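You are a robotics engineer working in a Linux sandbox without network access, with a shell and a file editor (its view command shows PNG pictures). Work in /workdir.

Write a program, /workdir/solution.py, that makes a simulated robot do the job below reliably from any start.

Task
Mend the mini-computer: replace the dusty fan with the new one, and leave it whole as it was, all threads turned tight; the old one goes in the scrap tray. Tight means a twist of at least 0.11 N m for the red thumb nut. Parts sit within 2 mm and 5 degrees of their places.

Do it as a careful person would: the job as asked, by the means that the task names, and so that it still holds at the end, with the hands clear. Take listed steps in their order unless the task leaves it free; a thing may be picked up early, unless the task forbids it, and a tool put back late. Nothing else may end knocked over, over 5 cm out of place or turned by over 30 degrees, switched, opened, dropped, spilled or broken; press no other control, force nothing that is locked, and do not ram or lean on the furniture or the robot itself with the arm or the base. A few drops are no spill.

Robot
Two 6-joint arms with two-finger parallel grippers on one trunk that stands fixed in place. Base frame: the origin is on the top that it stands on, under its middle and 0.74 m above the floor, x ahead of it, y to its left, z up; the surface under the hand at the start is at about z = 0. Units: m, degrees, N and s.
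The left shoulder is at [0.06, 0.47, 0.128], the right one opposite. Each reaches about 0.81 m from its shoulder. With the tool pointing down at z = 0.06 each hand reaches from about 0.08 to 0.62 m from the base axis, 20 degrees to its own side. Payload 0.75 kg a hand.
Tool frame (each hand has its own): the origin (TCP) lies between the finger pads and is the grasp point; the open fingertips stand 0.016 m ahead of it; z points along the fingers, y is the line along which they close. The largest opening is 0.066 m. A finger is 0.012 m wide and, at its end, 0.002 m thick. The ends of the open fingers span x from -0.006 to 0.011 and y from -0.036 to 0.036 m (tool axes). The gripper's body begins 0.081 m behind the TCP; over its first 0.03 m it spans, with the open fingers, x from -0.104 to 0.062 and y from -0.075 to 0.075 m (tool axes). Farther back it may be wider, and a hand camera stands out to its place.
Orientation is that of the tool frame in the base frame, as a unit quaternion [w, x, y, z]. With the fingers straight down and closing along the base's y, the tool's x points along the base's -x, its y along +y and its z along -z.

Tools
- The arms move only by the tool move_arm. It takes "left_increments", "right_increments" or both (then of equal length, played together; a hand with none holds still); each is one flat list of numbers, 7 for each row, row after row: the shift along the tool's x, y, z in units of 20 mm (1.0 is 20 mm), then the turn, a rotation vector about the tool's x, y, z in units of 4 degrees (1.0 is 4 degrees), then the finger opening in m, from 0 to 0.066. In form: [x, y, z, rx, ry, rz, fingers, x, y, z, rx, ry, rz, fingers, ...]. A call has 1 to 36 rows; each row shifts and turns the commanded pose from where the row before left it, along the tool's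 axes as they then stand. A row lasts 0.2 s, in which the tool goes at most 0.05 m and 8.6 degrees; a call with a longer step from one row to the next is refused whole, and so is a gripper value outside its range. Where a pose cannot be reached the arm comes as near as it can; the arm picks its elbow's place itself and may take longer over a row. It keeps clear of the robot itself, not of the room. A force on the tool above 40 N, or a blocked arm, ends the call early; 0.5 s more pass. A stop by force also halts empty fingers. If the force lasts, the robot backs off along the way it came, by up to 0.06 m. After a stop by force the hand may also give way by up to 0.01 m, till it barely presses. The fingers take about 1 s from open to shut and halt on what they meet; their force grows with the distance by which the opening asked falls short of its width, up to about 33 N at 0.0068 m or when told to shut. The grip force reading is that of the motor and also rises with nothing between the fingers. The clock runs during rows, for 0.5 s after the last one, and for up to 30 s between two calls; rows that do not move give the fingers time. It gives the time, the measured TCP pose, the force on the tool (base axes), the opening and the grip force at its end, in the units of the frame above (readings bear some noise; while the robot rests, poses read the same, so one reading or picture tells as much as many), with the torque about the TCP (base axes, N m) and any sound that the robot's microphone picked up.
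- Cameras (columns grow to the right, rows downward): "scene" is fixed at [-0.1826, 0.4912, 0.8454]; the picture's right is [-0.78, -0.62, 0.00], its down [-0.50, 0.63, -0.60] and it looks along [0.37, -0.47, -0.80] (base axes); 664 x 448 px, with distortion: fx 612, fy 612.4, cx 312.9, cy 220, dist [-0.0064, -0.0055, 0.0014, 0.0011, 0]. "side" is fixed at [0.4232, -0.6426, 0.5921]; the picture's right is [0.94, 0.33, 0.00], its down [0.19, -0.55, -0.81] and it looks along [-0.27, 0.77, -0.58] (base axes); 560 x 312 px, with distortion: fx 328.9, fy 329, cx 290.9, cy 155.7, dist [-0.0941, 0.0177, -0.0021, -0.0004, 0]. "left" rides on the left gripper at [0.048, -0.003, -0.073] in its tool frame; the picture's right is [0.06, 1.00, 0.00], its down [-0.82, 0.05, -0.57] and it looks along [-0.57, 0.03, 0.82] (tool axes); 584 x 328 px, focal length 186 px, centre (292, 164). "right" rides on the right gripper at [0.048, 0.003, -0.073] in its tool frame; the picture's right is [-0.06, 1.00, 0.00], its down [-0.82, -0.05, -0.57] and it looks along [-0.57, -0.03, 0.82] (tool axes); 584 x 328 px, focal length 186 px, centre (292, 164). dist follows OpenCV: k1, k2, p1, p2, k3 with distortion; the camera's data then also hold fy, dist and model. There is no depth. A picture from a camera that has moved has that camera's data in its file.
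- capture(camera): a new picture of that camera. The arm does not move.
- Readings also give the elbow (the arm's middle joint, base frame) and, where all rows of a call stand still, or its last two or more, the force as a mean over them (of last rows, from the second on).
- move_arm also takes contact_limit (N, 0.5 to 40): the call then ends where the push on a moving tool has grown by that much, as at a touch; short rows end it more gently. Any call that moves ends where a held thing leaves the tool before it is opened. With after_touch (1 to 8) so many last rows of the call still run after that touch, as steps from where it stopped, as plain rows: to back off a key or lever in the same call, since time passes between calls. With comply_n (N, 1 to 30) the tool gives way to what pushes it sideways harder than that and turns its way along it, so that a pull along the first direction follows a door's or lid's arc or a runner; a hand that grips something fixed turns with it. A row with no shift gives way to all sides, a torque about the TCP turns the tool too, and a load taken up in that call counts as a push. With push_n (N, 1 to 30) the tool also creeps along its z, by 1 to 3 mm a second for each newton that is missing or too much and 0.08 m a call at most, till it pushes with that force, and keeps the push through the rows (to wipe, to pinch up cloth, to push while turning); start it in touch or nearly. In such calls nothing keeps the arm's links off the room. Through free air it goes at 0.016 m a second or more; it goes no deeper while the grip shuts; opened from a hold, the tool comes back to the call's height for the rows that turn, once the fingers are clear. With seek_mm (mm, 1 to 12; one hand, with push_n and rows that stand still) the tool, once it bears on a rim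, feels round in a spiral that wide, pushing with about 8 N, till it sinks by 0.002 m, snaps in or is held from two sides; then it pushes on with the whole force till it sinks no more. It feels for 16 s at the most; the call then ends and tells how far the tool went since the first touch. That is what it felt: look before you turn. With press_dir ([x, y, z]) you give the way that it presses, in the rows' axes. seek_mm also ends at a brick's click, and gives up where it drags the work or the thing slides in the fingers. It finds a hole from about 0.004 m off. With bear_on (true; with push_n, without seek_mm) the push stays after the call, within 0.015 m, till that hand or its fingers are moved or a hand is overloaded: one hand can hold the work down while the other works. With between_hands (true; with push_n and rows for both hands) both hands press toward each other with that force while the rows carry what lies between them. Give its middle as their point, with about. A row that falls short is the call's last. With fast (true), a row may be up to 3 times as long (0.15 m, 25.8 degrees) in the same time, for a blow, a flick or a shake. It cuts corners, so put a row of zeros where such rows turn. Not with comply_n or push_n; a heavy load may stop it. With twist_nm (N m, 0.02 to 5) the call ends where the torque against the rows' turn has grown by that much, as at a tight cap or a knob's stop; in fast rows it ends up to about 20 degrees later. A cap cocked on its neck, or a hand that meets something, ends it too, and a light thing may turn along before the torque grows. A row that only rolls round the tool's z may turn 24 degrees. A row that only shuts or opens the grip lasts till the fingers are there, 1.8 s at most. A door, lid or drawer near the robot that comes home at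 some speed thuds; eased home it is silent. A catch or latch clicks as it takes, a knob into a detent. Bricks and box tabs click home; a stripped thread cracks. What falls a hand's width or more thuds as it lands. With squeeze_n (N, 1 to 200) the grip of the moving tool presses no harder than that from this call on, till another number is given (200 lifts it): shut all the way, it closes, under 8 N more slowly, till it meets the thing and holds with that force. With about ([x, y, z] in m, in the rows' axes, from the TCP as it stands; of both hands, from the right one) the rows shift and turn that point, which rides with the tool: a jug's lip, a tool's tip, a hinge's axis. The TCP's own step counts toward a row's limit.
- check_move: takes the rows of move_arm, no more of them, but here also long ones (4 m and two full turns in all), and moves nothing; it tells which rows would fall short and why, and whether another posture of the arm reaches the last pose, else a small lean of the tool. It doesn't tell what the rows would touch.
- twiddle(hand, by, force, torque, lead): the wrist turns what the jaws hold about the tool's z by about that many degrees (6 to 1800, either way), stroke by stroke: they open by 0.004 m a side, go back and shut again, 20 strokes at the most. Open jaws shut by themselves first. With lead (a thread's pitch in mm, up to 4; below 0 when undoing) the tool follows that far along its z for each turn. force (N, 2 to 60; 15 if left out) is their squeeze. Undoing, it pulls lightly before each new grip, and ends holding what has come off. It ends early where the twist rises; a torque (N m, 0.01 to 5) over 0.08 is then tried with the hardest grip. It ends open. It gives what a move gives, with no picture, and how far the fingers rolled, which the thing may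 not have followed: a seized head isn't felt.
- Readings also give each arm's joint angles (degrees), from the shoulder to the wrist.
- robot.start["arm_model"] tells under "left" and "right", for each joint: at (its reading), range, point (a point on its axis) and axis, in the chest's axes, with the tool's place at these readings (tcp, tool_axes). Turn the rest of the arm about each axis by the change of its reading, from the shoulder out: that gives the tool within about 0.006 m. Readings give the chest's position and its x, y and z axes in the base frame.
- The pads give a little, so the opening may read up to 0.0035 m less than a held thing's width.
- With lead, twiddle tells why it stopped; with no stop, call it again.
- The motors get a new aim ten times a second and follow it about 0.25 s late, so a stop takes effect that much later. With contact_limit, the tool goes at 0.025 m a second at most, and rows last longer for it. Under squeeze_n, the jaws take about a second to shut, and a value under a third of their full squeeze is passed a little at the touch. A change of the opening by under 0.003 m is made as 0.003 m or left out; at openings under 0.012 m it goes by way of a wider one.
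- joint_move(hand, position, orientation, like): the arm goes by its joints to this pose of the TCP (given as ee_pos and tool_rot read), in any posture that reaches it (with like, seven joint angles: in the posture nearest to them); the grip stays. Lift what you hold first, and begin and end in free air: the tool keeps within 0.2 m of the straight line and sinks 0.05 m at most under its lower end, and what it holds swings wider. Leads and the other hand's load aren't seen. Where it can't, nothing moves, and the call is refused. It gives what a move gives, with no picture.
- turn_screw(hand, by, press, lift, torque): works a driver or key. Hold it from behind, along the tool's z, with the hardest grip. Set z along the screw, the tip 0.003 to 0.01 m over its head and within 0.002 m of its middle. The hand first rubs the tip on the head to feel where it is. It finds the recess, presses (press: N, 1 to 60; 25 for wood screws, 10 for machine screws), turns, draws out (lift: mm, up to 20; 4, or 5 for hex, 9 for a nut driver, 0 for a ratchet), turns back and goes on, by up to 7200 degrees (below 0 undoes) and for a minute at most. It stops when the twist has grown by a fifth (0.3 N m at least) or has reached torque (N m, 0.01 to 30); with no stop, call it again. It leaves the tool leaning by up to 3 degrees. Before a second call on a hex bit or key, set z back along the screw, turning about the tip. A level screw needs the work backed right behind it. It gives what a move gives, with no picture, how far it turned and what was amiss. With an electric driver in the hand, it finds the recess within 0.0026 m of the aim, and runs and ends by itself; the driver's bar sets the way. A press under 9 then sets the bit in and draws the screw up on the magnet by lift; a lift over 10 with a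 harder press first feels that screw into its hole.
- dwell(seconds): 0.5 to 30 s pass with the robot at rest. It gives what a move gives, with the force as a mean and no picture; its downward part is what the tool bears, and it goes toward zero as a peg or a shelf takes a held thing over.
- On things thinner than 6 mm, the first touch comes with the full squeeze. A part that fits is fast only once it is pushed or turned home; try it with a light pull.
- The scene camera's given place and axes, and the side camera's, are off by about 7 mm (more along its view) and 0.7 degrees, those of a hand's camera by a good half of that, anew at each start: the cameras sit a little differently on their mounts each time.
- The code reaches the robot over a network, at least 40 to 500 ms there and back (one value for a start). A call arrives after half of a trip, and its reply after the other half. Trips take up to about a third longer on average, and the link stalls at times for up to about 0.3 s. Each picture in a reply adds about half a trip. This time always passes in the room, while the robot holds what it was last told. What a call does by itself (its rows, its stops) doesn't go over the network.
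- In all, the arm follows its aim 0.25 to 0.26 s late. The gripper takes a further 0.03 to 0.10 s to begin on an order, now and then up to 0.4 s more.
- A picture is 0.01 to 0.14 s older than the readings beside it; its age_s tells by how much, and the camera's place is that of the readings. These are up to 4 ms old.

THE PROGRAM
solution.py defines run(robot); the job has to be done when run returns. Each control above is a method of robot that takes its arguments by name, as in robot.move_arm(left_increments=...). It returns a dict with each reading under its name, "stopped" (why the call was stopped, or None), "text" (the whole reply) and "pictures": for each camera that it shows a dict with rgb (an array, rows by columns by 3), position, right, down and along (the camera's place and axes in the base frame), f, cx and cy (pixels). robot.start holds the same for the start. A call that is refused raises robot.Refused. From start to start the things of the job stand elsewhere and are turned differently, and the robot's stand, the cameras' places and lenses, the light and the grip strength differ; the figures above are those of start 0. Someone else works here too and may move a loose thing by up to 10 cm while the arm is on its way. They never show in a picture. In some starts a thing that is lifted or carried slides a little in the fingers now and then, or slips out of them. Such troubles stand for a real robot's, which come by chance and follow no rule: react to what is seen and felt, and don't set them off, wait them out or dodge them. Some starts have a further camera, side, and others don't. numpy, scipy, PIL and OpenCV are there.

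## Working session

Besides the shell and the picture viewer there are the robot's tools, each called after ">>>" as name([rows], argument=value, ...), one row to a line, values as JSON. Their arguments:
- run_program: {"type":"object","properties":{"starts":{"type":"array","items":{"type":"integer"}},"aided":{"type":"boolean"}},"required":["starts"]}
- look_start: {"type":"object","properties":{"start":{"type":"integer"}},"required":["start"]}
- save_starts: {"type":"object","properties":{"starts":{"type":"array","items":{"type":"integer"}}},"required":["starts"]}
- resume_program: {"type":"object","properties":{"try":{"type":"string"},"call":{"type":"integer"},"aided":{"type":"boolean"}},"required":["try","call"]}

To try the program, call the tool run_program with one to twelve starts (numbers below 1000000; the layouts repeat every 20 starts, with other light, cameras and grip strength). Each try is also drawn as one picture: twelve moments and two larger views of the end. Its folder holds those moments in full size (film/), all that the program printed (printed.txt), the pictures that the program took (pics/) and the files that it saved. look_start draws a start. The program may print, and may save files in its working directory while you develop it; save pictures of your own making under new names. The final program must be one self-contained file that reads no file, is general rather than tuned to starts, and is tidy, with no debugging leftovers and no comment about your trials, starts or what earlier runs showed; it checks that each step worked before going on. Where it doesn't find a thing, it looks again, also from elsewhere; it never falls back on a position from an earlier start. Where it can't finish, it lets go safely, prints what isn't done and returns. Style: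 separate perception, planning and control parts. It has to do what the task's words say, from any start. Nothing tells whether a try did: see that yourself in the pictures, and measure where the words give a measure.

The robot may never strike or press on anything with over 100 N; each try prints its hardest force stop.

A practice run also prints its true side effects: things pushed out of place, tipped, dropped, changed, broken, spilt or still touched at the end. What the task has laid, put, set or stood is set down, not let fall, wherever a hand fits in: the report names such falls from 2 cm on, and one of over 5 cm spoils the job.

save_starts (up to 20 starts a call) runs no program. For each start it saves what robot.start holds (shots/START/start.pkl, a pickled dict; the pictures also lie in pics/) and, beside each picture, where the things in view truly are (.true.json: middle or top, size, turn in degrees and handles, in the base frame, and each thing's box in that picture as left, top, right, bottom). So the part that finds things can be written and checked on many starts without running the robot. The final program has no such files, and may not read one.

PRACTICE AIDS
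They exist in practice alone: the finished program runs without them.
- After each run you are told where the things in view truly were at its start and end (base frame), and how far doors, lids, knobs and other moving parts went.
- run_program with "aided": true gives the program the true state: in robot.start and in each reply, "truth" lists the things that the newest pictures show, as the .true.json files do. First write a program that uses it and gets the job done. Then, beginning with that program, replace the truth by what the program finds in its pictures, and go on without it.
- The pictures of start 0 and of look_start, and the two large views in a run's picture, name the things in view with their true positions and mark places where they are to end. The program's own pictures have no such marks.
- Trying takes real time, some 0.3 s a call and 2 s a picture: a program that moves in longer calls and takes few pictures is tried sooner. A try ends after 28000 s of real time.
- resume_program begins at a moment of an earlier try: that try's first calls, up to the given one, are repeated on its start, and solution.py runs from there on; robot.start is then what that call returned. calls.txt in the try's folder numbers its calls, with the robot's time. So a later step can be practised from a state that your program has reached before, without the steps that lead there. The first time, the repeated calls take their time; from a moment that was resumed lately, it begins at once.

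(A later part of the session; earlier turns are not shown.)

```bash
cd /workdir && cat src/e_job.py
```

```text
# ---------------------------------------------------------------------------------------------------------------------
# The job
# ---------------------------------------------------------------------------------------------------------------------

LOOSE, LEANING = Slack(15 * MM, (5, 5, 10)), Slack((15 * MM, 15 * MM, 10 * MM), (12, 12, 15))
STANDING, UPRIGHT = Slack((20 * MM, 20 * MM, MM), (1, 1, 20)), Slack((10 * MM, 10 * MM, 0.2 * MM), (0.2, 0.2, 10))
ON_STUD, ON_PINS = Slack((0.1 * MM, 0.1 * MM, 4 * MM), 0.3), Slack(0.3 * MM, 0.3)
STROKE = 320
NUT_HOME, NUT_NEARLY_HOME, NUT_NEARLY_OFF = 0.0502, 0.0515, 0.0524
FELT_TWIST, PROOF_TWIST = 0.085, 0.16
IN_REACH = 5


class Scene:
    """What is known of the things on the table, and the means to learn more."""

    def __init__(self, robot):
        self.robot = robot
        self.bench = Bench()
        self.arms = [Arm(robot, side, self.bench) for side in ("left", "right")]
        self.out = list(self.arms)
        self.where, self.lost = {}, {CASE, NEW_FAN, SCRAP_TRAY}
        self.fitted = {THE_NUT, THE_LID, THE_OLD_FAN}
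        self.close_up = None

    def use(self, arm):
        """Take the other arms out of the way."""
        for other in self.out:
            if other is not arm:
                other.fly(other.linkage.upright(level(0.31, 0.42 * other.sign), 0.20))
        self.out = [arm] if arm else []

    def look_of(self, shape):
        """The shape that a thing shows now, and its pose in the thing's frame; the computer's depends on its state."""
        if shape is CASE and THE_LID in self.fitted:
            return CLOSED_LID if THE_NUT in self.fitted else LID, THE_LID.seat
        return shape, np.eye(4)

    def overviews(self):
        """Pictures of the table, batch by batch: from the fixed cameras, then from the hands as they look round."""
        self.use(None)
        yield [View(self.robot.capture(camera=name)["pictures"][name]) for name in fixed_cameras(self.robot)]
        for x, y in ((0.25, 0.15), (0.12, 0.22)):
            for arm in self.arms:
                self.use(arm)
                for roll in (0, 120, -120):
                    arm.fly(arm.linkage.upright(level(x, y * arm.sign), 0.22, roll))
                    yield [arm.look()]

    def search_in(self, views, shape):
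        seen, seat = self.look_of(shape)
        leans = shape in (NEW_FAN, OLD_FAN)
        frame = search(views, seen, 0.006 if leans else seat[2, 3], LEANING if leans else STANDING,
                       possible=lambda guess: self.bench.elbow_room(guess[:3, 3]) > -0.7 * shape.size[0])
        note("spot", shape.name, frame)  # dev
        if frame is not None:
            self.where[shape] = frame if leans else levelled(frame, 0)
            self.lost.discard(shape)

    def place_of(self, shape):
        """Where a thing was last seen; a lost one is looked for."""
        batches = self.overviews()
        while shape in self.lost:
            views = next(batches, None)
            if views is None:
                raise Setback(f"the {shape.name} is nowhere to be seen")
            self.search_in(views, shape)
        return self.where[shape]

    def footprints(self, but=None):
        return [shape.corners(frame) for shape, frame in self.where.items() if shape is not but]

    def pose_of(self, part):
        return self.place_of(CASE) @ part.seat if part in self.fitted else self.place_of(part.shape)

    def sight(self, arm, shape, slack, heights=()):
        """A thing's pose in a new picture from a hand, which is kept as a close-up in the thing's own frame.

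        If heights are given, the thing stands level at one of them.
        """
        seen, seat = self.look_of(shape)
        view = arm.look()
        guesses = [levelled(self.where[shape], height) for height in heights] or [self.where[shape] @ seat]
        found = functools.reduce(better, (locate(view, seen, guess, slack, radius=0.13) for guess in guesses))
        note("see", seen.name, round(found.share, 2), found.count, found.frame, truth=view)  # dev
        if found.share < 0.8 * seen.clear:
            self.lost.add(shape)
            raise Setback(f"the {shape.name} is not where it was")
        self.where[shape] = found.frame @ inverse(seat)
        self.close_up = view.placed(inverse(self.where[shape]) @ view.camera)
        return self.where[shape]

    def see_computer(self, arm):
        self.where[CASE] = levelled(arm.learn_level(self.sight(arm, CASE, LOOSE)), 0)
        return self.where[CASE]

    def see(self, arm, part):
        if part in self.fitted:
            return self.see_computer(arm) @ part.seat
        if part is THE_NUT:
            return self.sight(arm, NUT, UPRIGHT, heights=(0, THE_LID.seat[2, 3] + LID.top))
        return self.sight(arm, part.shape, LEANING)

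    def see_nut_on_stud(self, arm):
        """The height, in the computer, of the nut on its stud."""
        case = self.see_computer(arm)
        found = fit_slid(self.close_up, NUT, THE_NUT.seat, ON_STUD, grid([0], [0], (-2, -4, 0)) * MM)
        note("nut", round(found.share, 2), found.frame)  # dev
        if found.share < 0.4:
            self.fitted.discard(THE_NUT)
            self.where[NUT] = case @ THE_NUT.seat
            raise Setback("the thumb nut is not on its stud")
        return found.frame[2, 3]


class Handler(Scene):
    """Picks parts up, sets them down and fits them into the computer."""

    def __init__(self, robot):
        super().__init__(robot)
        self.calibrated, self.obstructed = [], []

    # Choosing hands, grips and spots

    def comfort(self, arm, goal):
        """Rates a tool pose; from IN_REACH up, the arm can work there.

        It is best well within reach, with the gripper's body away from tall things, the wrist unwound, the fingers
        level with each other (beside a leaning part, not on what it leans on), and unlike any that was obstructed.
        """
        crowding = max(0.0, 0.02 - self.bench.elbow_room(carry(goal, GRIPPER_BODY)).min())
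        roll = abs(arm.linkage.roll(goal))
        failures = sum(apart(goal, other) < 0.06 and abs(goal[:3, 1] @ other[:3, 1]) > 0.7 for other in self.obstructed)
        ease = min(arm.linkage.ease(goal), arm.linkage.ease(raised(goal, 0.06)))
        rating = min(ease, 35) - 400 * crowding - 0.03 * roll - 150 * abs(goal[2, 1]) - 40 * failures
        return ease if ease < IN_REACH else max(rating, IN_REACH + 1 + rating / 500)

    def best_pose(self, arm, part, grip, frame, in_case):
        """Of the equal poses of a part, the one that is best to grip, as (comfort, pose)."""
        poses = part.variants(frame)[::2 if in_case and part.shape.symmetry == 90 else 1]
        return max(((self.comfort(arm, place @ grip), place) for place in poses), key=lambda entry: entry[0])

    def hand_for(self, part, goal=None, in_case=False):
        """The arm and grip that can take a part to its goal; if there is none, the other arm first passes it on."""
        options = [(arm, grip) for grip in part.grips for arm in self.arms]
        for _ in range(2):
            frame = self.pose_of(part)
            here = np.array([self.best_pose(arm, part, grip, frame, part in self.fitted)[0] for arm, grip in options])
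            here[here.argmax()] = max(here.max(), IN_REACH)
            there = here if goal is None else np.array([self.best_pose(arm, part, grip, goal, in_case)[0]
                                                        for arm, grip in options])
            both = np.minimum(here, there)
            note("hand for", part.shape.name, here, there)  # dev
            if both.max() >= IN_REACH:
                liking = [6 * (arm in self.out) + 15 * (grip is part.grips[0]) for arm, grip in options]
                return options[np.where(both >= IN_REACH, both + liking, 0).argmax()]
            (giver, grip), (taker, _) = options[here.argmax()], options[there.argmax()]
            if giver is taker:
                return options[both.argmax()]
            self.pick_up(giver, part, grip)
            self.set_aside(giver, taker)
        raise Setback(f"no hand can take the {part.shape.name} where it belongs")

    def spot_for(self, shape, near, arms):
        """A free place for a thing; the place where the lid will go is kept free while it is still on."""
        footprints = self.footprints(but=shape)
        radius, linkages = max(np.linalg.norm(shape.size[:2]) / 2, 0.04), [arm.linkage for arm in arms]
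        spot = self.bench.spot(radius, near, footprints, linkages)
        if shape is LID or THE_LID not in self.fitted:
            return spot
        kept = self.spot_for(LID, self.where[CASE], self.hand_for(THE_LID)[:1])
        if kept is None:
            return spot
        beside = self.bench.spot(radius, near, footprints + [carry(kept, ring(0.1, 16))], linkages)
        return spot if beside is None else beside

    # Picking up and setting down

    def call_on(self, arm):
        """Bring an arm into play; the first time it learns its own error from the computer."""
        if arm not in self.calibrated:
            case = self.place_of(CASE)
            self.use(arm)
            self.calibrated.append(arm)
            arm.fly(arm.linkage.vantage(arm.linkage.upright(case, 0.15), case, 10))
            self.see_computer(arm)
        self.use(arm)

    def close_in(self, arm, part, grip):
        """Come down on a part, looking again at each stage, till the open fingers stand beside it; gives its pose."""
        before = self.best_pose(arm, part, grip, self.pose_of(part), part in self.fitted)[1]
        arm.fly(arm.linkage.vantage(raised(before @ grip, 0.10), before, 0))
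        comfort, frame = self.best_pose(arm, part, grip, self.see(arm, part), part in self.fitted)
        if comfort < IN_REACH and apart(before, frame) > 0.01:
            raise Setback(f"the {part.shape.name} lies out of the {arm.side} arm's reach")
        for standoff in (0.05, 0.025):
            arm.fly(arm.linkage.vantage(frame @ grip @ level(z=-standoff), frame, 0), NEAR)
            before, frame = frame, part.nearest_variant(self.see(arm, part), frame)
            if apart(before, frame) > standoff / 3 or abs(turn_between(before, frame)) > 12:
                raise Setback(f"the {part.shape.name} has moved")
        arm.open(part.opening)
        arm.go(frame @ grip @ level(z=-0.02), NEAR._replace(height=0.01), pace=0.006)
        arm.go(frame @ grip, FINE, pace=0.006)
        if (arm.tool - frame @ grip)[2, 3] > 4.5 * MM:
            raise Setback(f"the fingers do not get down beside the {part.shape.name}")
        return frame

    def pick_up(self, arm, part, grip):
        self.pose_of(part)
        self.call_on(arm)
        arm.open()
        try:
            frame = self.close_in(arm, part, grip)
            arm.grasp(part, part.squeeze)
        except Setback:
            self.obstructed.append(arm.goal)
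            raise
        self.take(arm, part, inverse(arm.tool) @ frame)

    def take(self, arm, part, held):
        self.where[part.shape] = arm.tool @ held
        self.fitted.discard(part)
        arm.load = Load(part, held)
        arm.lift_clear()
        arm.look()

    def fetch(self, part, goal=None):
        arm, grip = self.hand_for(part, goal)
        self.pick_up(arm, part, grip)
        return arm

    def let_go(self, arm):
        part, held = arm.load
        arm.relax()
        self.where[part.shape] = arm.tool @ held
        arm.open(min(Arm.OPEN, part.width + 0.014))
        arm.lift(0.03)

    def set_down(self, arm, place):
        """Lower the load till the table or a tray bears it, let go, and look whether it stands there."""
        part = arm.load.part
        arm.fly(raised(place @ inverse(arm.load.frame), 0.045))
        arm.look()
        goal = place @ inverse(arm.load.frame)
        arm.go(raised(goal, 0.010), NEAR, pace=0.008)
        arm.sink(goal[2, 3] - part.overrun, lean=0.8)
        if arm.tool[2, 3] > goal[2, 3] + 0.007:
            self.bench.bare[tuple(self.bench.cells(carry(place, ring(0.02, 8))).T)] = False
            raise Setback(f"something lies where the {part.shape.name} was to go")
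        self.let_go(arm)
        self.where[part.shape] = levelled(self.where[part.shape], place[2, 3])
        return self.see(arm, part)

    def set_aside(self, arm, taker=None):
        """Put the load on the bare table, within the reach of the arm that is to take it up again."""
        part, held = arm.load
        spot = self.spot_for(part.shape, arm.tool, {arm, taker or arm})
        note("spot for", part.shape.name, spot)  # dev
        if spot is None:
            raise Setback(f"there is no room to put the {part.shape.name} down")
        tools = [arm.linkage.upright(spot, held[2, 3], roll) for roll in range(-120, 121, 20)]
        tool = max(tools, key=lambda tool: self.comfort(arm, tool) - 0.05 * abs(turn_between(tool, arm.tool)))
        self.set_down(arm, with_yaw(spot, yaw_of(tool @ held)))

    # Fitting

    def bring(self, part):
        """Fetch a part and hold it just above its pins or stud; gives the arm and the seat in the computer's frame."""
        if apart(self.pose_of(part), self.place_of(CASE)) < 0.06 + part.shape.size[0] / 2:
            self.set_aside(self.fetch(part))
        arm, grip = self.hand_for(part, self.place_of(CASE) @ part.seat, in_case=True)
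        self.call_on(arm)
        case = self.place_of(CASE)
        seat = self.best_pose(arm, part, grip, case @ part.seat, in_case=True)[1]
        if part is THE_NUT:
            seat = arm.linkage.upright(seat, grip[2, 3], -STROKE / 2) @ inverse(grip)
        seat = inverse(case) @ seat
        for height, tolerance in ((0.06, ROUGH), (0.025, NEAR), (0.015, NEAR)):
            arm.fly(raised(self.where[CASE] @ seat @ grip, height), tolerance)
            self.see_computer(arm)
        self.pick_up(arm, part, grip)
        for height, tolerance in ((0.035, ROUGH), (0.02, NEAR), (0.005, NEAR)):
            self.hover(arm, seat, height, tolerance)
        return arm, seat

    def hover(self, arm, seat, height, tolerance):
        """Hold the load some way above its pins or stud, and look; once more if it has slid in the fingers.

        The lid hides the computer, and goes by the look that was taken beforehand.
        """
        for _ in range(3):
            (part, held), case = arm.load, self.where[CASE]
            arm.fly(raised(case @ seat @ inverse(held), part.entry + height), tolerance)
            if part is THE_LID:
                arm.look()
            elif apart(self.see_computer(arm), case) > 3 * MM + height / 2:
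                raise Setback("the computer has moved")
            if np.linalg.norm((arm.load.frame - held)[:3, 3]) < 2 * MM:
                return

    def lower_into_place(self, arm, seat):
        """Thread the load onto its pins or stud from just above them, and lower it to its seat."""
        part, held = arm.load
        load, seat = arm.tool @ held, self.where[CASE] @ seat
        turn = turn_between(seat, load) if part.shape.symmetry else 0.0
        arm.aim(carry(load, part.guide), carry(raised(seat, part.entry), part.guide), turn)
        seated = arm.tool[2, 3] + seat[2, 3] - (arm.tool @ held)[2, 3]
        note("seated at", seated / MM)  # dev
        for radius in (1.5 * MM, 2.5 * MM, 3.5 * MM, None):
            if arm.sink(seated + max(part.entry - 4 * MM, 1.5 * MM)):
                break
            if radius is None:
                raise Setback(f"the {part.shape.name} did not go on")
            arm.stir(radius)
        for radius in (MM, 2 * MM, None):
            arm.sink(seated - part.overrun / 3, straight=True)
            if arm.tool[2, 3] < seated + 1.5 * MM or radius is None:
                break
            arm.stir(radius)
        note("placed", inverse(self.where[CASE]) @ arm.tool @ held)  # dev
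        if arm.tool[2, 3] > seated + 2.2 * MM:
            raise Setback(f"the {part.shape.name} does not go down to its seat")

    def check_seat(self, part, found):
        """Count a part as fitted if this pose, in the computer's frame, is its seat."""
        error = inverse(part.nearest_variant(part.seat, found)) @ found
        note("sits", part.shape.name, error)  # dev
        askew = max(tilt_of(error), abs(yaw_of(error)))
        if np.linalg.norm(error[:2, 3]) > 3 * MM or error[2, 3] > 1.8 * MM or askew > 3:
            raise Setback(f"the {part.shape.name} does not sit properly")
        self.fitted.add(part)

    # The thumb nut

    def reach_nut(self, roll):
        """Bring the better placed hand above the nut on its stud, with the wrist rolled to an angle."""
        nut = self.pose_of(THE_NUT)
        comforts = {arm: self.comfort(arm, arm.linkage.upright(nut, 0.02)) for arm in self.arms}
        arm = max(self.arms, key=lambda arm: comforts[arm] + 10 * (arm in self.out and comforts[arm] >= IN_REACH))
        self.call_on(arm)
        if apart(arm.tool, self.pose_of(THE_NUT)) > 3 * MM:
            arm.fly(arm.linkage.upright(self.pose_of(THE_NUT), 0.07))
            arm.roll(roll - arm.rolled())
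            for height in (0.06, 0.042):
                arm.fly(arm.above(self.see(arm, THE_NUT), height), NEAR)
        return arm

    def grip_nut(self, arm, roll, squeeze):
        """Take hold of the nut, with the wrist rolled to an angle and on the stud's axis; gives the nut's height."""
        arm.open(THE_NUT.opening)
        arm.roll(roll - arm.rolled())
        height = self.see_nut_on_stud(arm)
        nut = self.where[CASE] @ level(x=THE_NUT.seat[0, 3], z=height)
        if apart(nut, arm.tool) > 6 * MM:
            raise Setback("the computer has moved")
        arm.go(arm.above(nut, THE_NUT.grips[0][2, 3]), FINE, pace=0.012)
        arm.grasp(THE_NUT, squeeze)
        return height

    def unscrew(self):
        """Turn the nut till it has been near the end of its thread for three strokes running, and lift it off."""
        arm, height, near_end = self.reach_nut(STROKE / 2), 0.0, 0
        for _ in range(14):
            height = self.grip_nut(arm, STROKE / 2, THE_NUT.squeeze if height < NUT_HOME or near_end == 2 else 15)
            arm.roll(-STROKE)
            near_end = near_end + 1 if height > NUT_NEARLY_OFF else 0
            if near_end == 3:
                break
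        else:
            raise Setback("the thumb nut does not come undone")
        gripped, case = arm.tool, self.where[CASE]
        held = inverse(gripped) @ case @ THE_NUT.seat
        arm.lift(0.012)
        arm.load = Load(THE_NUT, held)
        try:
            nut = inverse(self.sight(arm, CASE, LOOSE)) @ arm.tool @ arm.load.frame
        finally:
            held, arm.load, self.where[CASE] = arm.load.frame, None, case
        note("lifted", nut)  # dev
        if nut[2, 3] < THE_NUT.seat[2, 3] + 3 * MM:
            arm.go(gripped, NEAR, pace=0.004)
            raise Setback("the thumb nut is still on its thread")
        self.take(arm, THE_NUT, held)
        return arm

    def recover(self):
        """Get to a safe state with empty hands, from which any step can start anew."""
        for arm in self.out:
            if arm.load and arm.holds(arm.load.part):
                arm.lift_clear()
                self.place_of(CASE)
                self.use(arm)
                self.set_aside(arm)
            fallen = arm.load
            if fallen:
                self.where[fallen.part.shape] = levelled(arm.tool @ fallen.frame, 0.012)
            arm.relax()
            arm.open()
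            arm.retreat()
            if fallen:
                self.see(arm, fallen.part)


class Job(Handler):
    """The steps of the repair. Each one checks its own result and can be started anew after a setback."""

    def survey(self):
        first = [View(self.robot.start["pictures"][name]) for name in fixed_cameras(self.robot)]
        for views in self.overviews():
            for view in first + views:
                self.bench.add(view)
            self.bench.find_tall_things(self.footprints())
            for shape in list(self.lost):
                self.search_in(first + views, shape)
            self.bench.find_tall_things(self.footprints())
            first = []
            if not self.lost and self.spot_for(LID, self.where[CASE], self.hand_for(THE_LID)[:1]) is not None:
                return
        if self.lost:
            raise Setback("not found: " + ", ".join(shape.name for shape in self.lost))

    def lay_new_fan_ready(self):
        self.hand_for(THE_NEW_FAN, self.place_of(CASE) @ THE_NEW_FAN.seat, in_case=True)

    def take_nut_off(self):
        self.set_aside(self.unscrew() if THE_NUT in self.fitted else self.fetch(THE_NUT))

    def take_lid_off(self):
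        self.set_aside(self.fetch(THE_LID))

    def scrap_old_fan(self):
        part = THE_OLD_FAN
        arm = self.fetch(part, self.place_of(SCRAP_TRAY))
        for height in (0.10, 0.08):
            place = self.best_pose(arm, part, part.grips[0], self.where[SCRAP_TRAY] @ level(z=height, yaw=90), True)[1]
            arm.fly(place @ part.grips[0] @ level(x=0.02))
            self.where[SCRAP_TRAY] = levelled(self.sight(arm, SCRAP_TRAY, STANDING), 0)
        fan = self.set_down(arm, part.nearest_variant(raised(self.where[SCRAP_TRAY], 0.003), place))
        note("in tray", inverse(self.where[SCRAP_TRAY]) @ fan)  # dev
        if apart(fan, self.where[SCRAP_TRAY]) > 0.025 or tilt_of(fan) > 10:
            raise Setback("the dusty fan does not lie in the scrap tray")

    def fit_new_fan(self):
        arm, seat = self.bring(THE_NEW_FAN)
        self.lower_into_place(arm, seat)
        self.let_go(arm)
        self.see_computer(arm)
        found = fit_edges(self.close_up, NEW_FAN, seat, ON_PINS, reaches=(2, 1.5))
        note("on pins", found.share, found.frame)  # dev
        if found.share < 0.48:
            raise Setback("the new fan is not on its pins")
        self.check_seat(THE_NEW_FAN, found.frame)

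    def put_lid_on(self):
        arm, seat = self.bring(THE_LID)
        self.lower_into_place(arm, seat)
        self.let_go(arm)
        self.check_seat(THE_LID, inverse(self.where[CASE]) @ self.see(arm, THE_LID))

    def put_nut_on(self):
        arm, seat = self.bring(THE_NUT)
        self.lower_into_place(arm, seat)
        arm.relax()
        arm.roll(STROKE)
        try:
            nut = inverse(self.see_computer(arm)) @ arm.tool @ arm.load.frame
            self.check_seat(THE_NUT, levelled(nut, nut[2, 3]))
        except Setback:
            arm.roll(-STROKE)
            raise
        arm.open(THE_NUT.opening)
        del self.where[NUT]
        self.see_nut_on_stud(arm)

    def tighten_nut(self):
        """Run the nut down till the twist rises, then wring it, a little harder each time, till it proves tight."""
        if THE_NUT not in self.fitted:
            self.put_nut_on()
        arm = self.reach_nut(-STROKE / 2)
        arm.roll(-STROKE / 2 - arm.rolled())
        idle, squeeze, resists = [arm.roll(6) for _ in range(8)], 25, False
        for _ in range(20):
            near_home = self.grip_nut(arm, -STROKE / 2, squeeze) < NUT_NEARLY_HOME
            if near_home and resists:
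                twists = np.sort([arm.roll(6) for _ in range(7)]) - np.median(idle)
                note("twist", twists[-2], "idle", np.median(idle))  # dev
                if twists[-2] > PROOF_TWIST:
                    return
                resists = np.median(twists) > FELT_TWIST
                squeeze += 5 * resists
            else:
                resists = arm.roll_till_it_resists(STROKE, 20 if near_home else 80, FELT_TWIST, idle)
        raise Setback("the thumb nut does not get tight")

    def withdraw(self):
        self.recover()
        self.use(None)

    def steps(self):
        return [self.survey, self.lay_new_fan_ready, self.take_nut_off, self.take_lid_off, self.scrap_old_fan,
                self.fit_new_fan, self.put_lid_on, self.put_nut_on, self.tighten_nut, self.withdraw]

    def attempt(self, step):
        for count in range(8):
            try:
                if count:
                    self.recover()
                step()
                return True
            except (Setback, self.robot.Refused) as setback:
                note("SETBACK", setback)  # dev
                checkpoint(self, f"setback{_STATE['calls']}")  # dev
                print(f"{step.__name__}: {setback}")
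        return False

    def give_up(self):
        """Set down what is still held, where it is if need be, and take the hands away."""
        with contextlib.suppress(Setback, self.robot.Refused):
            self.recover()
        for arm in self.arms:
            with contextlib.suppress(Setback, self.robot.Refused):
                if arm.load:
                    arm.sink(0.015, straight=True)
                    self.let_go(arm)
        with contextlib.suppress(Setback, self.robot.Refused):
            self.withdraw()


def run(robot):
    job = Job(robot)
    steps = job.steps()
    for step in steps:
        checkpoint(job, step.__name__)  # dev
        if not job.attempt(step):
            job.give_up()
            print("Not done:", ", ".join(undone.__name__.replace("_", " ") for undone in steps[steps.index(step):]))
            return
    print("Done: the new fan is in, the lid is on, the thumb nut is tight and the dusty fan is in the scrap tray.")
```

```bash
cd /workdir && cat src/a_geometry.py src/b_perception.py
```

```text
"""Mend the mini-computer: nut off, lid off, dusty fan to the scrap tray, new fan in, lid on, nut tight.

Parts of this file: geometry, perception, planning, control, and the job that ties them together.
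Lengths are in metres. Angles are in degrees, except joint angles, which are in radians.
"""
import contextlib
import copy
import functools
import itertools
import math
from collections import namedtuple

import cv2
import numpy as np
from scipy.spatial.transform import Rotation

MM = 0.001

# ---------------------------------------------------------------------------------------------------------------------
# Geometry
# ---------------------------------------------------------------------------------------------------------------------

X, Y, Z = np.eye(3)


def pose(rotation=None, position=(0, 0, 0)):
    result = np.eye(4)
    if rotation is not None:
        result[:3, :3] = rotation
    result[:3, 3] = position
    return result


def rotation_by(vector):
    """The rotation matrix of a rotation vector in radians."""
    return cv2.Rodrigues(np.asarray(vector, float))[0]


def rotation_vector(frame):
    return Rotation.from_matrix(frame[:3, :3]).as_rotvec()


def nearest_rotation(axes):
    left, _, right = np.linalg.svd(np.array(axes, float).T)
    return left @ right


def level(x=0.0, y=0.0, z=0.0, yaw=0.0):
    return pose(rotation_by(Z * math.radians(yaw)), (x, y, z))


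def pointing_down(x=0.0, y=0.0, z=0.0, yaw=0.0):
    """A tool pose with the fingers straight down and the hand camera looking along the yaw."""
    return level(x, y, z, yaw) @ np.diag([-1.0, 1.0, -1.0, 1.0])


def inverse(frame):
    return pose(frame[:3, :3].T, -frame[:3, :3].T @ frame[:3, 3])


def carry(frame, points):
    return np.asarray(points, float) @ frame[:3, :3].T + frame[:3, 3]


def raised(frame, height):
    return level(z=height) @ frame


def yaw_of(frame):
    return math.degrees(math.atan2(frame[1, 0], frame[0, 0]))


def tilt_of(frame):
    return math.degrees(math.acos(min(1.0, abs(frame[2, 2]))))


def levelled(frame, height):
    return level(frame[0, 3], frame[1, 3], height, yaw_of(frame))


def with_yaw(frame, yaw):
    return level(*frame[:3, 3], yaw)


def offset_between(goal, frame):
    """The shift and the turn (radians) that take a frame to its goal, as six numbers."""
    return np.r_[goal[:3, 3] - frame[:3, 3], rotation_vector(goal @ inverse(frame))]


def apart(first, second):
    """How far two frames lie apart, seen from above."""
    return float(np.linalg.norm((first - second)[:2, 3]))


def turn_between(goal, frame):
    """The turn about the vertical, in degrees, that takes a frame to its goal."""
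    return (yaw_of(goal) - yaw_of(frame) + 180) % 360 - 180


def unit(vectors):
    return vectors / np.maximum(np.linalg.norm(vectors, axis=-1, keepdims=True), 1e-12)


def grid(*axes):
    return np.stack(np.meshgrid(*axes, indexing="ij"), -1).reshape(-1, len(axes))


def spread(half, step):
    count = int(half / step + 1e-6)
    return step * np.arange(-count, count + 1)


def ring(radius, count):
    angles = np.arange(count) * 2 * math.pi / count
    return radius * np.stack([np.cos(angles), np.sin(angles), 0 * angles], 1)


# ---------------------------------------------------------------------------------------------------------------------
# Perception: pictures
# ---------------------------------------------------------------------------------------------------------------------

# Tests on log(red / green), log(blue / green) and brightness.
COLOURS = {
    "table": lambda r, b, lit: (b - r > 0.17) & (b > -0.01) & (b < 0.3) & (r < -0.1) & (lit > 40),
    "grey": lambda r, b, lit: (abs(r) < 0.13) & (abs(b) < 0.13) & (lit > 45),
    "white": lambda r, b, lit: (abs(r) < 0.16) & (abs(b) < 0.2) & (lit > 135),
    "red": lambda r, b, lit: (r > 0.42) & (b > -0.25),
    "pink": lambda r, b, lit: (r > 0.12) & (r < 0.46) & (abs(b) < 0.16) & (lit > 70),
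    "blue": lambda r, b, lit: (b > 0.3) & (r < 0.0),
    "green": lambda r, b, lit: (r < -0.07) & (b < -0.05),
    "tan": lambda r, b, lit: (r > 0.0) & (r < 0.35) & (b < -0.1),
}

# Weights on red, green, blue and colourfulness: what rises across an edge.
LIGHT = np.array([0.3, 0.55, 0.15, 0.0])
VIVID = np.array([0.3, 0.55, 0.15, 1.0])
WARM = np.array([1.0, 0.0, -0.5, 0.0])
COOL = np.array([-0.5, 0.0, 1.0, 0.0])
REDDISH = np.array([1.0, -1.0, 0.0, 0.0])
DEEP_RED = np.array([0.35, -0.7, -0.3, 0.0])
BLUISH = np.array([0.0, -1.0, 1.0, 0.0])
GREENISH = np.array([-1.0, 2.0, -1.0, 0.0])


def fixed_cameras(robot):
    return [name for name in ("scene", "side") if name in robot.start["pictures"]]


class View:
    """A picture with its camera, and a mask of the pixels that the hand or its load hides."""

    def __init__(self, picture):
        rgb = np.asarray(picture["rgb"], np.float32)
        self.image = np.dstack([rgb, rgb.max(2) - rgb.min(2)])
        self.hidden = np.zeros(rgb.shape[:2], np.uint8)
        self.focal = np.array([picture["f"], picture.get("fy", picture["f"])], float)
        self.centre = np.array([picture["cx"], picture["cy"]], float) - 0.5
        self.distortion = np.array(picture.get("dist", np.zeros(5)), float)
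        self.camera = pose(nearest_rotation([picture["right"], picture["down"], picture["along"]]), picture["position"])

    def placed(self, camera):
        """The same picture with the camera given in another frame."""
        other = copy.copy(self)
        other.camera = camera
        return other

    def project(self, points):
        local = carry(inverse(self.camera), points)
        x, y = np.moveaxis(local[..., :2] / np.maximum(local[..., 2:], MM), -1, 0)
        if self.distortion.any():
            k1, k2, p1, p2, k3 = self.distortion
            r2 = np.minimum(x * x + y * y, 2.0)
            gain = 1 + r2 * (k1 + r2 * (k2 + r2 * k3))
            x, y = (x * gain + 2 * p1 * x * y + p2 * (r2 + 2 * x * x),
                    y * gain + 2 * p2 * x * y + p1 * (r2 + 2 * y * y))
        return np.stack([x, y], -1) * self.focal + self.centre

    def sample(self, pixels, image=None):
        return cv2.remap(self.image if image is None else image, pixels.astype(np.float32), None, cv2.INTER_LINEAR,
                         borderMode=cv2.BORDER_REPLICATE)

    def shows(self, pixels):
        limit = np.array(self.hidden.shape[::-1]) - 3
        index = np.clip(pixels, 0, limit).round().astype(int)
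        return ((pixels > 2) & (pixels < limit)).all(-1) & (self.hidden[index[..., 1], index[..., 0]] == 0)

    def hide(self, pixels, margin=2):
        outline = cv2.convexHull(np.clip(pixels, -5000, 5000).round().astype(np.int32))
        cv2.fillConvexPoly(self.hidden, outline, 1)
        cv2.polylines(self.hidden, [outline], True, 1, 2 * margin + 1)

    def colour_maps(self, xs, ys, height):
        """For a level grid of points: which of them show, and which have each colour."""
        pixels = self.project(grid(xs, ys, [height]).reshape(len(xs), len(ys), 3))
        rgb = self.sample(pixels, cv2.GaussianBlur(self.image, (0, 0), 0.6))
        red, green, blue = np.moveaxis(np.log(rgb[..., :3] + 8), -1, 0)
        shown = self.shows(pixels)
        return shown, {name: test(red - green, blue - green, rgb @ LIGHT) & shown for name, test in COLOURS.items()}


# ---------------------------------------------------------------------------------------------------------------------
# Perception: what the things look like
# ---------------------------------------------------------------------------------------------------------------------

Edges = namedtuple("Edges", "point along rising facing weights fine")


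def pick(edges, chosen):
    return Edges(*(column[chosen] for column in edges))


class Shape:
    """The look of a thing, built from millimetres; its origin lies under its middle.

    Coloured patches in its top plane say roughly where it is; its edges then give the exact pose. `roughness` is by
    how many pixels they may stray from their line, and `clear` the share of them that match in a clear sighting.
    """

    def __init__(self, name, size, top, symmetry, clear=0.75, roughness=0.4):
        self.name, self.size, self.top, self.symmetry = name, np.array(size) * MM, top * MM, symmetry
        self.clear, self.roughness = clear, roughness
        self.rows, self.patches, self.blocks = [], [], []

    def edge(self, points, along, rising, weights, facing=(0, 0, 0), fine=False):
        """Edge points; the weighted colour rises toward `rising`, and they show from the `facing` side only."""
        count = len(points)
        columns = [np.broadcast_to(np.asarray(c, float), (count, np.shape(c)[-1]))
                   for c in (points * MM, along, rising, facing, weights)]
        self.rows.append(columns + [np.full(count, fine)])

    def line(self, start, end, count, rising, weights, **how):
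        start, end = np.array(start, float), np.array(end, float)
        self.edge(start + (np.arange(count)[:, None] + 0.5) / count * (end - start), unit(end - start), rising,
                  weights, **how)

    def rectangle(self, middle, half, count, weights, outward=1, facing=0, upward=0.0, corner=4, fine=False):
        for normal in (X, Y, -X, -Y):
            along = np.cross(Z, normal)
            centre, reach = middle + normal * (abs(normal[:2]) @ half), along * (abs(along[:2]) @ half - corner)
            self.line(centre - reach, centre + reach, count, outward * normal, weights,
                      facing=facing * normal + upward * Z, fine=fine)

    def circle(self, middle, radius, count, weights, outward=1, facing=0, fine=False):
        normal = ring(1, count)
        self.edge(middle + radius * normal, np.cross(Z, normal), outward * normal, weights, facing * normal, fine)

    def patch(self, colours, points):
        self.patches.append((colours.split(), np.array(points, float)[:, :2] * MM))

    def block(self, low, high):
        """A part of the thing that hides the edges behind it."""
        self.blocks.append((np.array(low) * MM, np.array(high) * MM))

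    def corners(self, frame):
        return carry(frame, grid((-0.5, 0.5), (-0.5, 0.5), (0, 1)) * self.size)

    def edges_from(self, eye):
        edges = Edges(*map(np.concatenate, zip(*self.rows)))
        sight = edges.point - eye + 1e-9
        clear = (edges.facing * sight).sum(1) <= 0
        for low, high in self.blocks:
            first, second = (low - eye) / sight, (high - eye) / sight
            enter, leave = np.minimum(first, second).max(1), np.maximum(first, second).min(1)
            clear &= (enter > leave) | (enter > 0.995)
        return pick(edges, clear)


def border(half_x, half_y):
    """Points round a rectangle."""
    return np.vstack([grid((-half_x, half_x), spread(half_y, 10)), grid(spread(half_x, 10), (-half_y, half_y))])


def lid_shape(with_nut):
    shape = Shape("lid", (130, 116, 37), top=23, symmetry=360, clear=0.92)
    shape.rectangle((0, 0, 23), (65, 58), 24, WARM, outward=-1, corner=5)
    for x, side in grid(np.arange(-52, 9, 5), (1, -1)):
        for way in (1, -1):
            shape.line((x + way, 29 * side, 23), (x + way, 49 * side, 23), 3, way * X, LIGHT, fine=True)
            shape.edge(np.array([[x, (39 + 11 * way) * side, 23]]), X, way * side * Y, LIGHT, fine=True)
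    shape.block((-58, -23, 23), (14, 23, 38))
    shape.patch("grey", np.vstack([border(60, 54), grid((22, 58), spread(50, 10))]))
    shape.patch("table", border(78, 71))
    if with_nut:
        shape.block((29, -11, 23), (51, 11, 40))
        shape.patch("red", ring(6, 8) + (40, 0, 0))
    else:
        shape.circle((40, 0, 23), 2.8, 12, LIGHT, fine=True)
    return shape


def case_shape():
    shape = Shape("computer", (130, 116, 30), top=12, symmetry=360, clear=0.8)
    shape.rectangle((0, 0, 10.6), (60, 53), 20, VIVID, outward=-1, facing=-1)
    shape.rectangle((0, 0, 26.6), (65, 58), 20, COOL, facing=-1, upward=0.15, corner=6)
    shape.rectangle((0, 0, 30), (61.8, 55), 20, COOL, facing=-1, upward=-0.7, corner=6)
    shape.rectangle((-16, 0, 10.6), (23.6, 24), 12, REDDISH, outward=-1, facing=1, upward=-0.1, corner=2)
    shape.rectangle((36, 34, 12.6), (15, 11), 8, BLUISH, outward=-1, corner=2)
    shape.rectangle((38, -30, 12.6), (11, 15), 8, GREENISH, corner=2)
    shape.block((-39, -23.5, 0), (7, 23.5, 35))
    for side in (1, -1):
        shape.block((61.5 * side - 1.5, -56, 0), (61.5 * side + 1.5, 56, 29.9))
        shape.block((-63, 54.5 * side - 1.5, 0), (63, 54.5 * side + 1.5, 29.9))
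    shape.patch("green", np.vstack([grid(spread(25, 8) - 20, (-42, -34, 34, 42)), grid((20, 30, 50), (-5, 5, 14))]))
    shape.patch("blue table", grid((28, 36, 44), (30, 38)))
    shape.patch("grey", grid((34, 42), (-38, -30, -22)))
    return shape


def fan_shape(name, hub, blades, hub_radius):
    shape = Shape(name, (50, 50, 12), top=12, symmetry=90)
    shape.rectangle((0, 0, 12), (25, 25), 14, VIVID, facing=-1)
    shape.rectangle((0, 0, 0), (25, 25), 14, VIVID, facing=1)
    shape.circle((0, 0, 11.8), hub_radius, 24, LIGHT, outward=-1)
    shape.circle((0, 0, 12), 23.3, 36, LIGHT, facing=-1, fine=True)
    for x, y in grid((-20, 20), (-20, 20)):
        shape.circle((x, y, 12), 1.8, 8, LIGHT, fine=True)
    shape.patch(hub, np.vstack([ring(2, 3), ring(6, 8)]))
    shape.patch(blades, ring(16, 20))
    shape.patch("table pink green red", ring(43, 28))
    return shape


def nut_shape():
    shape = Shape("thumb nut", (20, 20, 16), top=12, symmetry=0, clear=0.8, roughness=1.0)
    shape.circle((0, 0, 15.05), 9.7, 83, DEEP_RED, outward=-1, facing=-1)
    shape.circle((0, 0, 4.6), 9.45, 59, DEEP_RED, outward=-1, facing=1)
    shape.circle((0, 0, 16), 1.8, 16, LIGHT, fine=True)
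    shape.patch("red", np.vstack([ring(4, 6), ring(7, 10)]))
    shape.patch("table grey pink", ring(22, 20))
    shape.patch("table grey pink green", ring(40, 20))
    return shape


def tray_shape():
    shape = Shape("scrap tray", (140, 120, 28), top=14, symmetry=180)
    shape.rectangle((0, 0, 28), (70, 60), 20, REDDISH, outward=-1, facing=-1, corner=10)
    shape.rectangle((0, 0, 1), (70, 60), 20, REDDISH, outward=-1, facing=1, corner=10)
    shape.patch("red", border(60, 50))
    shape.patch("red", border(35, 25))
    shape.patch("table", border(80, 70))
    return shape


CLOSED_LID, LID, CASE, NUT = lid_shape(with_nut=True), lid_shape(with_nut=False), case_shape(), nut_shape()
NEW_FAN = fan_shape("new fan", "white", "blue", 10.0)
OLD_FAN = fan_shape("dusty fan", "tan", "tan", 10.5)
SCRAP_TRAY = tray_shape()

# One finger in tool axes, with the jaws shut: its sharp edges with the side of the background, and its two solid parts.
FINGER_EDGES = [((3.4, 0, 15.9), (-3.9, -0.3, 16.2), 6, Z), ((-2.6, -0.3, 12.8), (-24.3, -6.25, -47.4), 30, -X),
                ((8.6, -2.3, 14.8), (17.5, -22.3, -30.2), 30, X), ((10.1, -6.35, -43.2), (17.1, -7.1, -50.6), 12, -X),
                ((18.0, -7.6, -55.6), (7.6, -7.6, -55.6), 12, Z), ((19.2, -4.5, -39.0), (26.6, -10.45, -46.4), 10, X)]
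FINGER_PARTS = [[(-33, -9, -70), (-3.8, 0, 16.4), (5.2, 0, 16.2), (8.3, -1.7, 16.2), (17.5, -22.3, -30.2),
                 (0, -30, -60)],
                [(19.2, -4.5, -39), (26.6, -10.5, -46.4), (30, -45, -47), (-10, -45, -70), (-10, -9, -66)]]


def finger_shape(gap):
    shape = Shape("fingers", (0, 0, 0), top=0, symmetry=360)
    for side in (1, -1):
        for start, end, count, rising in FINGER_EDGES:
            start, end = (np.array([start, end]) - Y * gap / MM / 2) * (1, side, 1)
            shape.line(start, end, count, rising, LIGHT)
    return shape


# ---------------------------------------------------------------------------------------------------------------------
# Perception: finding things
# ---------------------------------------------------------------------------------------------------------------------

Sighting = namedtuple("Sighting", "frame share count")
Slack = namedtuple("Slack", "shift turn")
NOTHING = Sighting(None, 0.0, 0)


def better(first, second):
    """The sighting that matches the picture better; the first one if there is little between them."""
    merits = [sighting.share * min(sighting.count, 100) for sighting in (first, second)]
    return second if merits[1] > 1.03 * merits[0] else first


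def visible_edges(view, shape, frame):
    return shape.edges_from(carry(inverse(frame), view.camera[:3, 3]))


def edge_pixels(view, edges, frame):
    """Where the edge points fall in the picture, and their normals toward the rising side."""
    pixels = view.project(carry(frame, edges.point))
    along = unit(view.project(carry(frame, edges.point + 1e-4 * edges.along)) - pixels)
    normals = along[:, ::-1] * (-1, 1)
    rising = view.project(carry(frame, edges.point + 1e-4 * edges.rising)) - pixels
    return pixels, normals * np.where((rising * normals).sum(1) < 0, -1, 1)[:, None]


def nearest_steps(view, pixels, normals, weights, reach):
    """The strongest rise of colour within some pixels along each normal: its place, and whether there is one."""
    steps = spread(reach + 1.0, 0.5)
    line = pixels[:, None] + steps[None, :, None] * normals[:, None]
    sideways = (normals[:, ::-1] * (-0.7, 0.7))[:, None]
    profile = np.einsum("nmc,nc->nm", sum(view.sample(line + k * sideways) for k in (-1, 0, 1)) / 3, weights)
    slope = profile[:, 2:] - profile[:, :-2]
    slope = (slope[:, :-2] + 2 * slope[:, 1:-1] + slope[:, 2:]) / 4
    before, here, after, steps = slope[:, :-2], slope[:, 1:-1], slope[:, 2:], steps[3:-3]
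    merit = np.where((here >= before) & (here > after), here, 0) * np.exp(-0.5 * (steps / reach) ** 2)
    best = np.arange(len(pixels)), merit.argmax(1)
    bend = np.minimum(before[best] - 2 * here[best] + after[best], -1e-6)
    offsets = steps[best[1]] + 0.25 * np.clip((before[best] - after[best]) / bend, -1, 1)
    return pixels + offsets[:, None] * normals, merit[best] > 4


def fit_edges(view, shape, prior, slack, start=None, reaches=(5, 3, 2, 1.5), pivot=None):
    """Move a shape, within some slack of its prior pose, till its edges lie on those of the picture."""
    pivot = carry(prior, shape.top * Z) if pivot is None else pivot
    stiffness = np.diag(np.r_[np.broadcast_to(slack.shift, 3), np.radians(np.broadcast_to(slack.turn, 3))] ** -2.0)
    frame = prior if start is None else start
    change = frame @ inverse(prior)
    state = np.r_[carry(change, pivot) - pivot, rotation_vector(change)]
    for reach in reaches:
        edges = visible_edges(view, shape, frame)
        if reach > 3:
            edges = pick(edges, ~edges.fine)
        if len(edges.point) < 8:
            return NOTHING
        pixels, normals = edge_pixels(view, edges, frame)
        shown = view.shows(pixels)
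        targets, found = nearest_steps(view, pixels, normals, edges.weights, max(reach, 2.5 * shape.roughness))
        for step in range(5):
            points = carry(frame, edges.point)
            pixels = view.project(points)
            misses = ((targets - pixels) * normals).sum(1)
            slopes = np.stack([((view.project(points + d) - pixels) * normals).sum(1) for d in np.eye(3) * 1e-5], 1)
            jacobian = np.c_[slopes, np.cross(points - pivot - state[:3], slopes)] * 1e5
            trust = 4 * (shown & found) / (1 + (misses / max(shape.roughness, 0.5 * reach / (1 + step))) ** 2) ** 2
            state = state + np.linalg.solve(jacobian.T * trust @ jacobian + stiffness,
                                            jacobian.T @ (trust * misses) - stiffness @ state)
            turn = rotation_by(state[3:])
            frame = pose(turn, pivot + state[:3] - turn @ pivot) @ prior
    count = int((shown & found & (abs(misses) < shape.roughness + 0.4)).sum())
    return Sighting(frame, count / max(shown.sum(), 0.15 * len(shown), 30), count)


def fit_slid(view, shape, frame, slack, shifts):
    """The pose of a shape that can only have slid, by about one of some shifts."""
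    return functools.reduce(better, (fit_edges(view, shape, pose(None, shift) @ frame, slack) for shift in shifts))


def best_shift(view, shape, frame, shifts, blur):
    """Of many shifts of a shape, the one that puts its bold edges on the most contrast: (contrast, frame)."""
    edges = visible_edges(view, shape, frame)
    edges = pick(edges, ~edges.fine)
    edges = pick(edges, slice(None, None, 1 + len(edges.point) // 110))
    across = blur * edge_pixels(view, edges, frame)[1]
    image = cv2.GaussianBlur(view.image, (0, 0), 0.6 * blur)
    pixels = view.project(carry(frame, edges.point) + shifts[:, None])
    rises = np.einsum("snc,nc->sn", view.sample(pixels + across, image) - view.sample(pixels - across, image),
                      edges.weights)
    scores = (np.tanh(rises / 25) * view.shows(pixels)).mean(1)
    return scores.max(), pose(None, shifts[scores.argmax()]) @ frame


def colour_candidates(view, shape, around, radius, least=0.45, most=3):
    """Level poses near a frame at which the shape's patches have their colours, as (merit, frame), best first."""
    cell = 2 * MM if shape.size[0] < 0.06 else 4 * MM
    rim = 1 + int(max(np.linalg.norm(points, axis=1).max() for _, points in shape.patches) / cell + 0.5)
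    steps = spread(radius + rim * cell, cell)
    xs, ys = around[0, 3] + steps, around[1, 3] + steps
    shown, maps = view.colour_maps(xs, ys, around[2, 3] + shape.top)
    layers = [(sum(maps[name] for name in names) > 0) + np.float32(0.35) * ~shown for names, _ in shape.patches]
    yaws = np.arange(0, shape.symmetry, 7.5) if shape.size[0] > 0.06 else [0.0]
    merits = np.ones((len(yaws),) + shown.shape, np.float32)
    for merit, yaw in zip(merits, yaws):
        for layer, (_, points) in zip(layers, shape.patches):
            kernel = np.zeros((2 * rim + 1,) * 2, np.float32)
            np.add.at(kernel, tuple((points @ level(yaw=yaw)[:2, :2].T / cell).round().astype(int).T + rim), 1)
            merit *= cv2.filter2D(layer, -1, kernel / len(points), borderType=cv2.BORDER_CONSTANT).clip(0)
    merits = merits ** (1 / len(layers)) * (np.hypot(*np.meshgrid(steps, steps)) <= radius)
    found = []
    while len(found) < most and merits.max() > least:
        k, i, j = np.unravel_index(merits.argmax(), merits.shape)
        found.append((float(merits[k, i, j]), level(xs[i], ys[j], around[2, 3], yaws[k])))
        alike = abs((np.array(yaws) - yaws[k] + 180) % 360 - 180) < 50
        merits[alike] *= np.hypot(*np.meshgrid(xs - xs[i], ys - ys[j], indexing="ij")) > shape.size[0] / 2
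    return found


def fit_roughly_placed(view, shape, guess, slack, lean=0):
    """The pose of a shape from a guess that may be off by a centimetre, by some lean, and by any yaw for a fan."""
    turns = np.arange(0, 90, 6) if shape.symmetry == 90 else spread(8 + lean, 4) if shape.symmetry else [0]
    step, sight = shape.size[0] / 40 + MM, unit(guess[:3, 3] - view.camera[:3, 3])
    shifts = grid(spread(4 * step, step), spread(4 * step, step), [0])
    if np.min(slack.shift) >= MM:
        shifts = (shifts[:, None] + spread(0.016, 0.008)[:, None] * sight).reshape(-1, 3)
    frames = [guess @ pose(rotation_by(tilt), shape.top * Z) @ level(z=-shape.top, yaw=turn)
              for tilt in ring(math.radians(lean), 8 if lean else 1) for turn in turns]
    ranked = sorted((best_shift(view, shape, frame, shifts, 2.5) for frame in frames), key=lambda entry: -entry[0])
    best = NOTHING
    for _, frame in ranked[:5 if lean else 2]:
        rough = fit_edges(view, shape, frame, slack, reaches=(7, 5, 4)).frame
        for nudge in (0, -2.5 * MM, 2.5 * MM) if rough is not None else ():
            best = better(best, fit_edges(view, shape, frame, slack, rough @ level(x=nudge), (3, 2, 2, 1.5)))
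    return best


def fit_either_way_round(view, shape, guess, slack, lean=0):
    """As fit_roughly_placed, but a doubtful match is tried once more, also turned end for end."""
    best = first = fit_roughly_placed(view, shape, guess, slack, lean)
    if shape.symmetry == 360 and 0.4 < first.share < shape.clear:
        for yaw in (0, 180):
            best = better(best, fit_roughly_placed(view, shape, first.frame @ level(yaw=yaw), slack))
    return best


def locate(view, shape, guess, slack, radius):
    """A shape's pose in a picture: where it is thought to be, else wherever it shows within the radius."""
    best = better(fit_edges(view, shape, guess, slack), fit_either_way_round(view, shape, guess, slack))
    if best.share < shape.clear:
        starts = [guess] + [frame for _, frame in colour_candidates(view, shape, guess, radius)]
        for lean, start in list(itertools.product((0, 20) if np.min(slack.turn) > 10 else (0,), starts))[1:]:
            best = better(best, fit_either_way_round(view, shape, start, slack, lean))
            if best.share > shape.clear:
                break
    return best


def search(views, shape, height, slack, possible):
    """The pose of a shape that stands at about some height, at any place that a test deems possible, or None."""
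    best, frame = 0.42, None
    for view in views:
        for merit, guess in colour_candidates(view, shape, level(x=0.22, z=height), 0.5, most=5):
            found = fit_roughly_placed(view, shape, guess, slack) if merit > best and possible(guess) else NOTHING
            if merit * found.share > best:
                best, frame = merit * found.share, found.frame
    return frame


def camera_mount(view, tool, gap):
    """Where a hand camera truly sits on its tool, from how the open fingers show in its picture."""
    own, fingers, nominal = view.placed(np.eye(4)), finger_shape(gap), inverse(view.camera) @ tool
    shifts = grid(spread(9, 1.2), spread(11, 1.2), spread(16, 1.6)) * MM
    start = best_shift(own, fingers, nominal, shifts, 3)[1]
    found = fit_edges(own, fingers, nominal, Slack(5 * MM, 0.35), start, (6, 4, 3, 2, 2), pivot=np.zeros(3))
    return found._replace(frame=inverse(found.frame))


def hide_fingers(view, tool, gap):
    for side in (1, -1):
        for part in FINGER_PARTS:
            view.hide(view.project(carry(tool, (np.array(part) * MM - Y * gap / 2) * (1, side, 1))))
```

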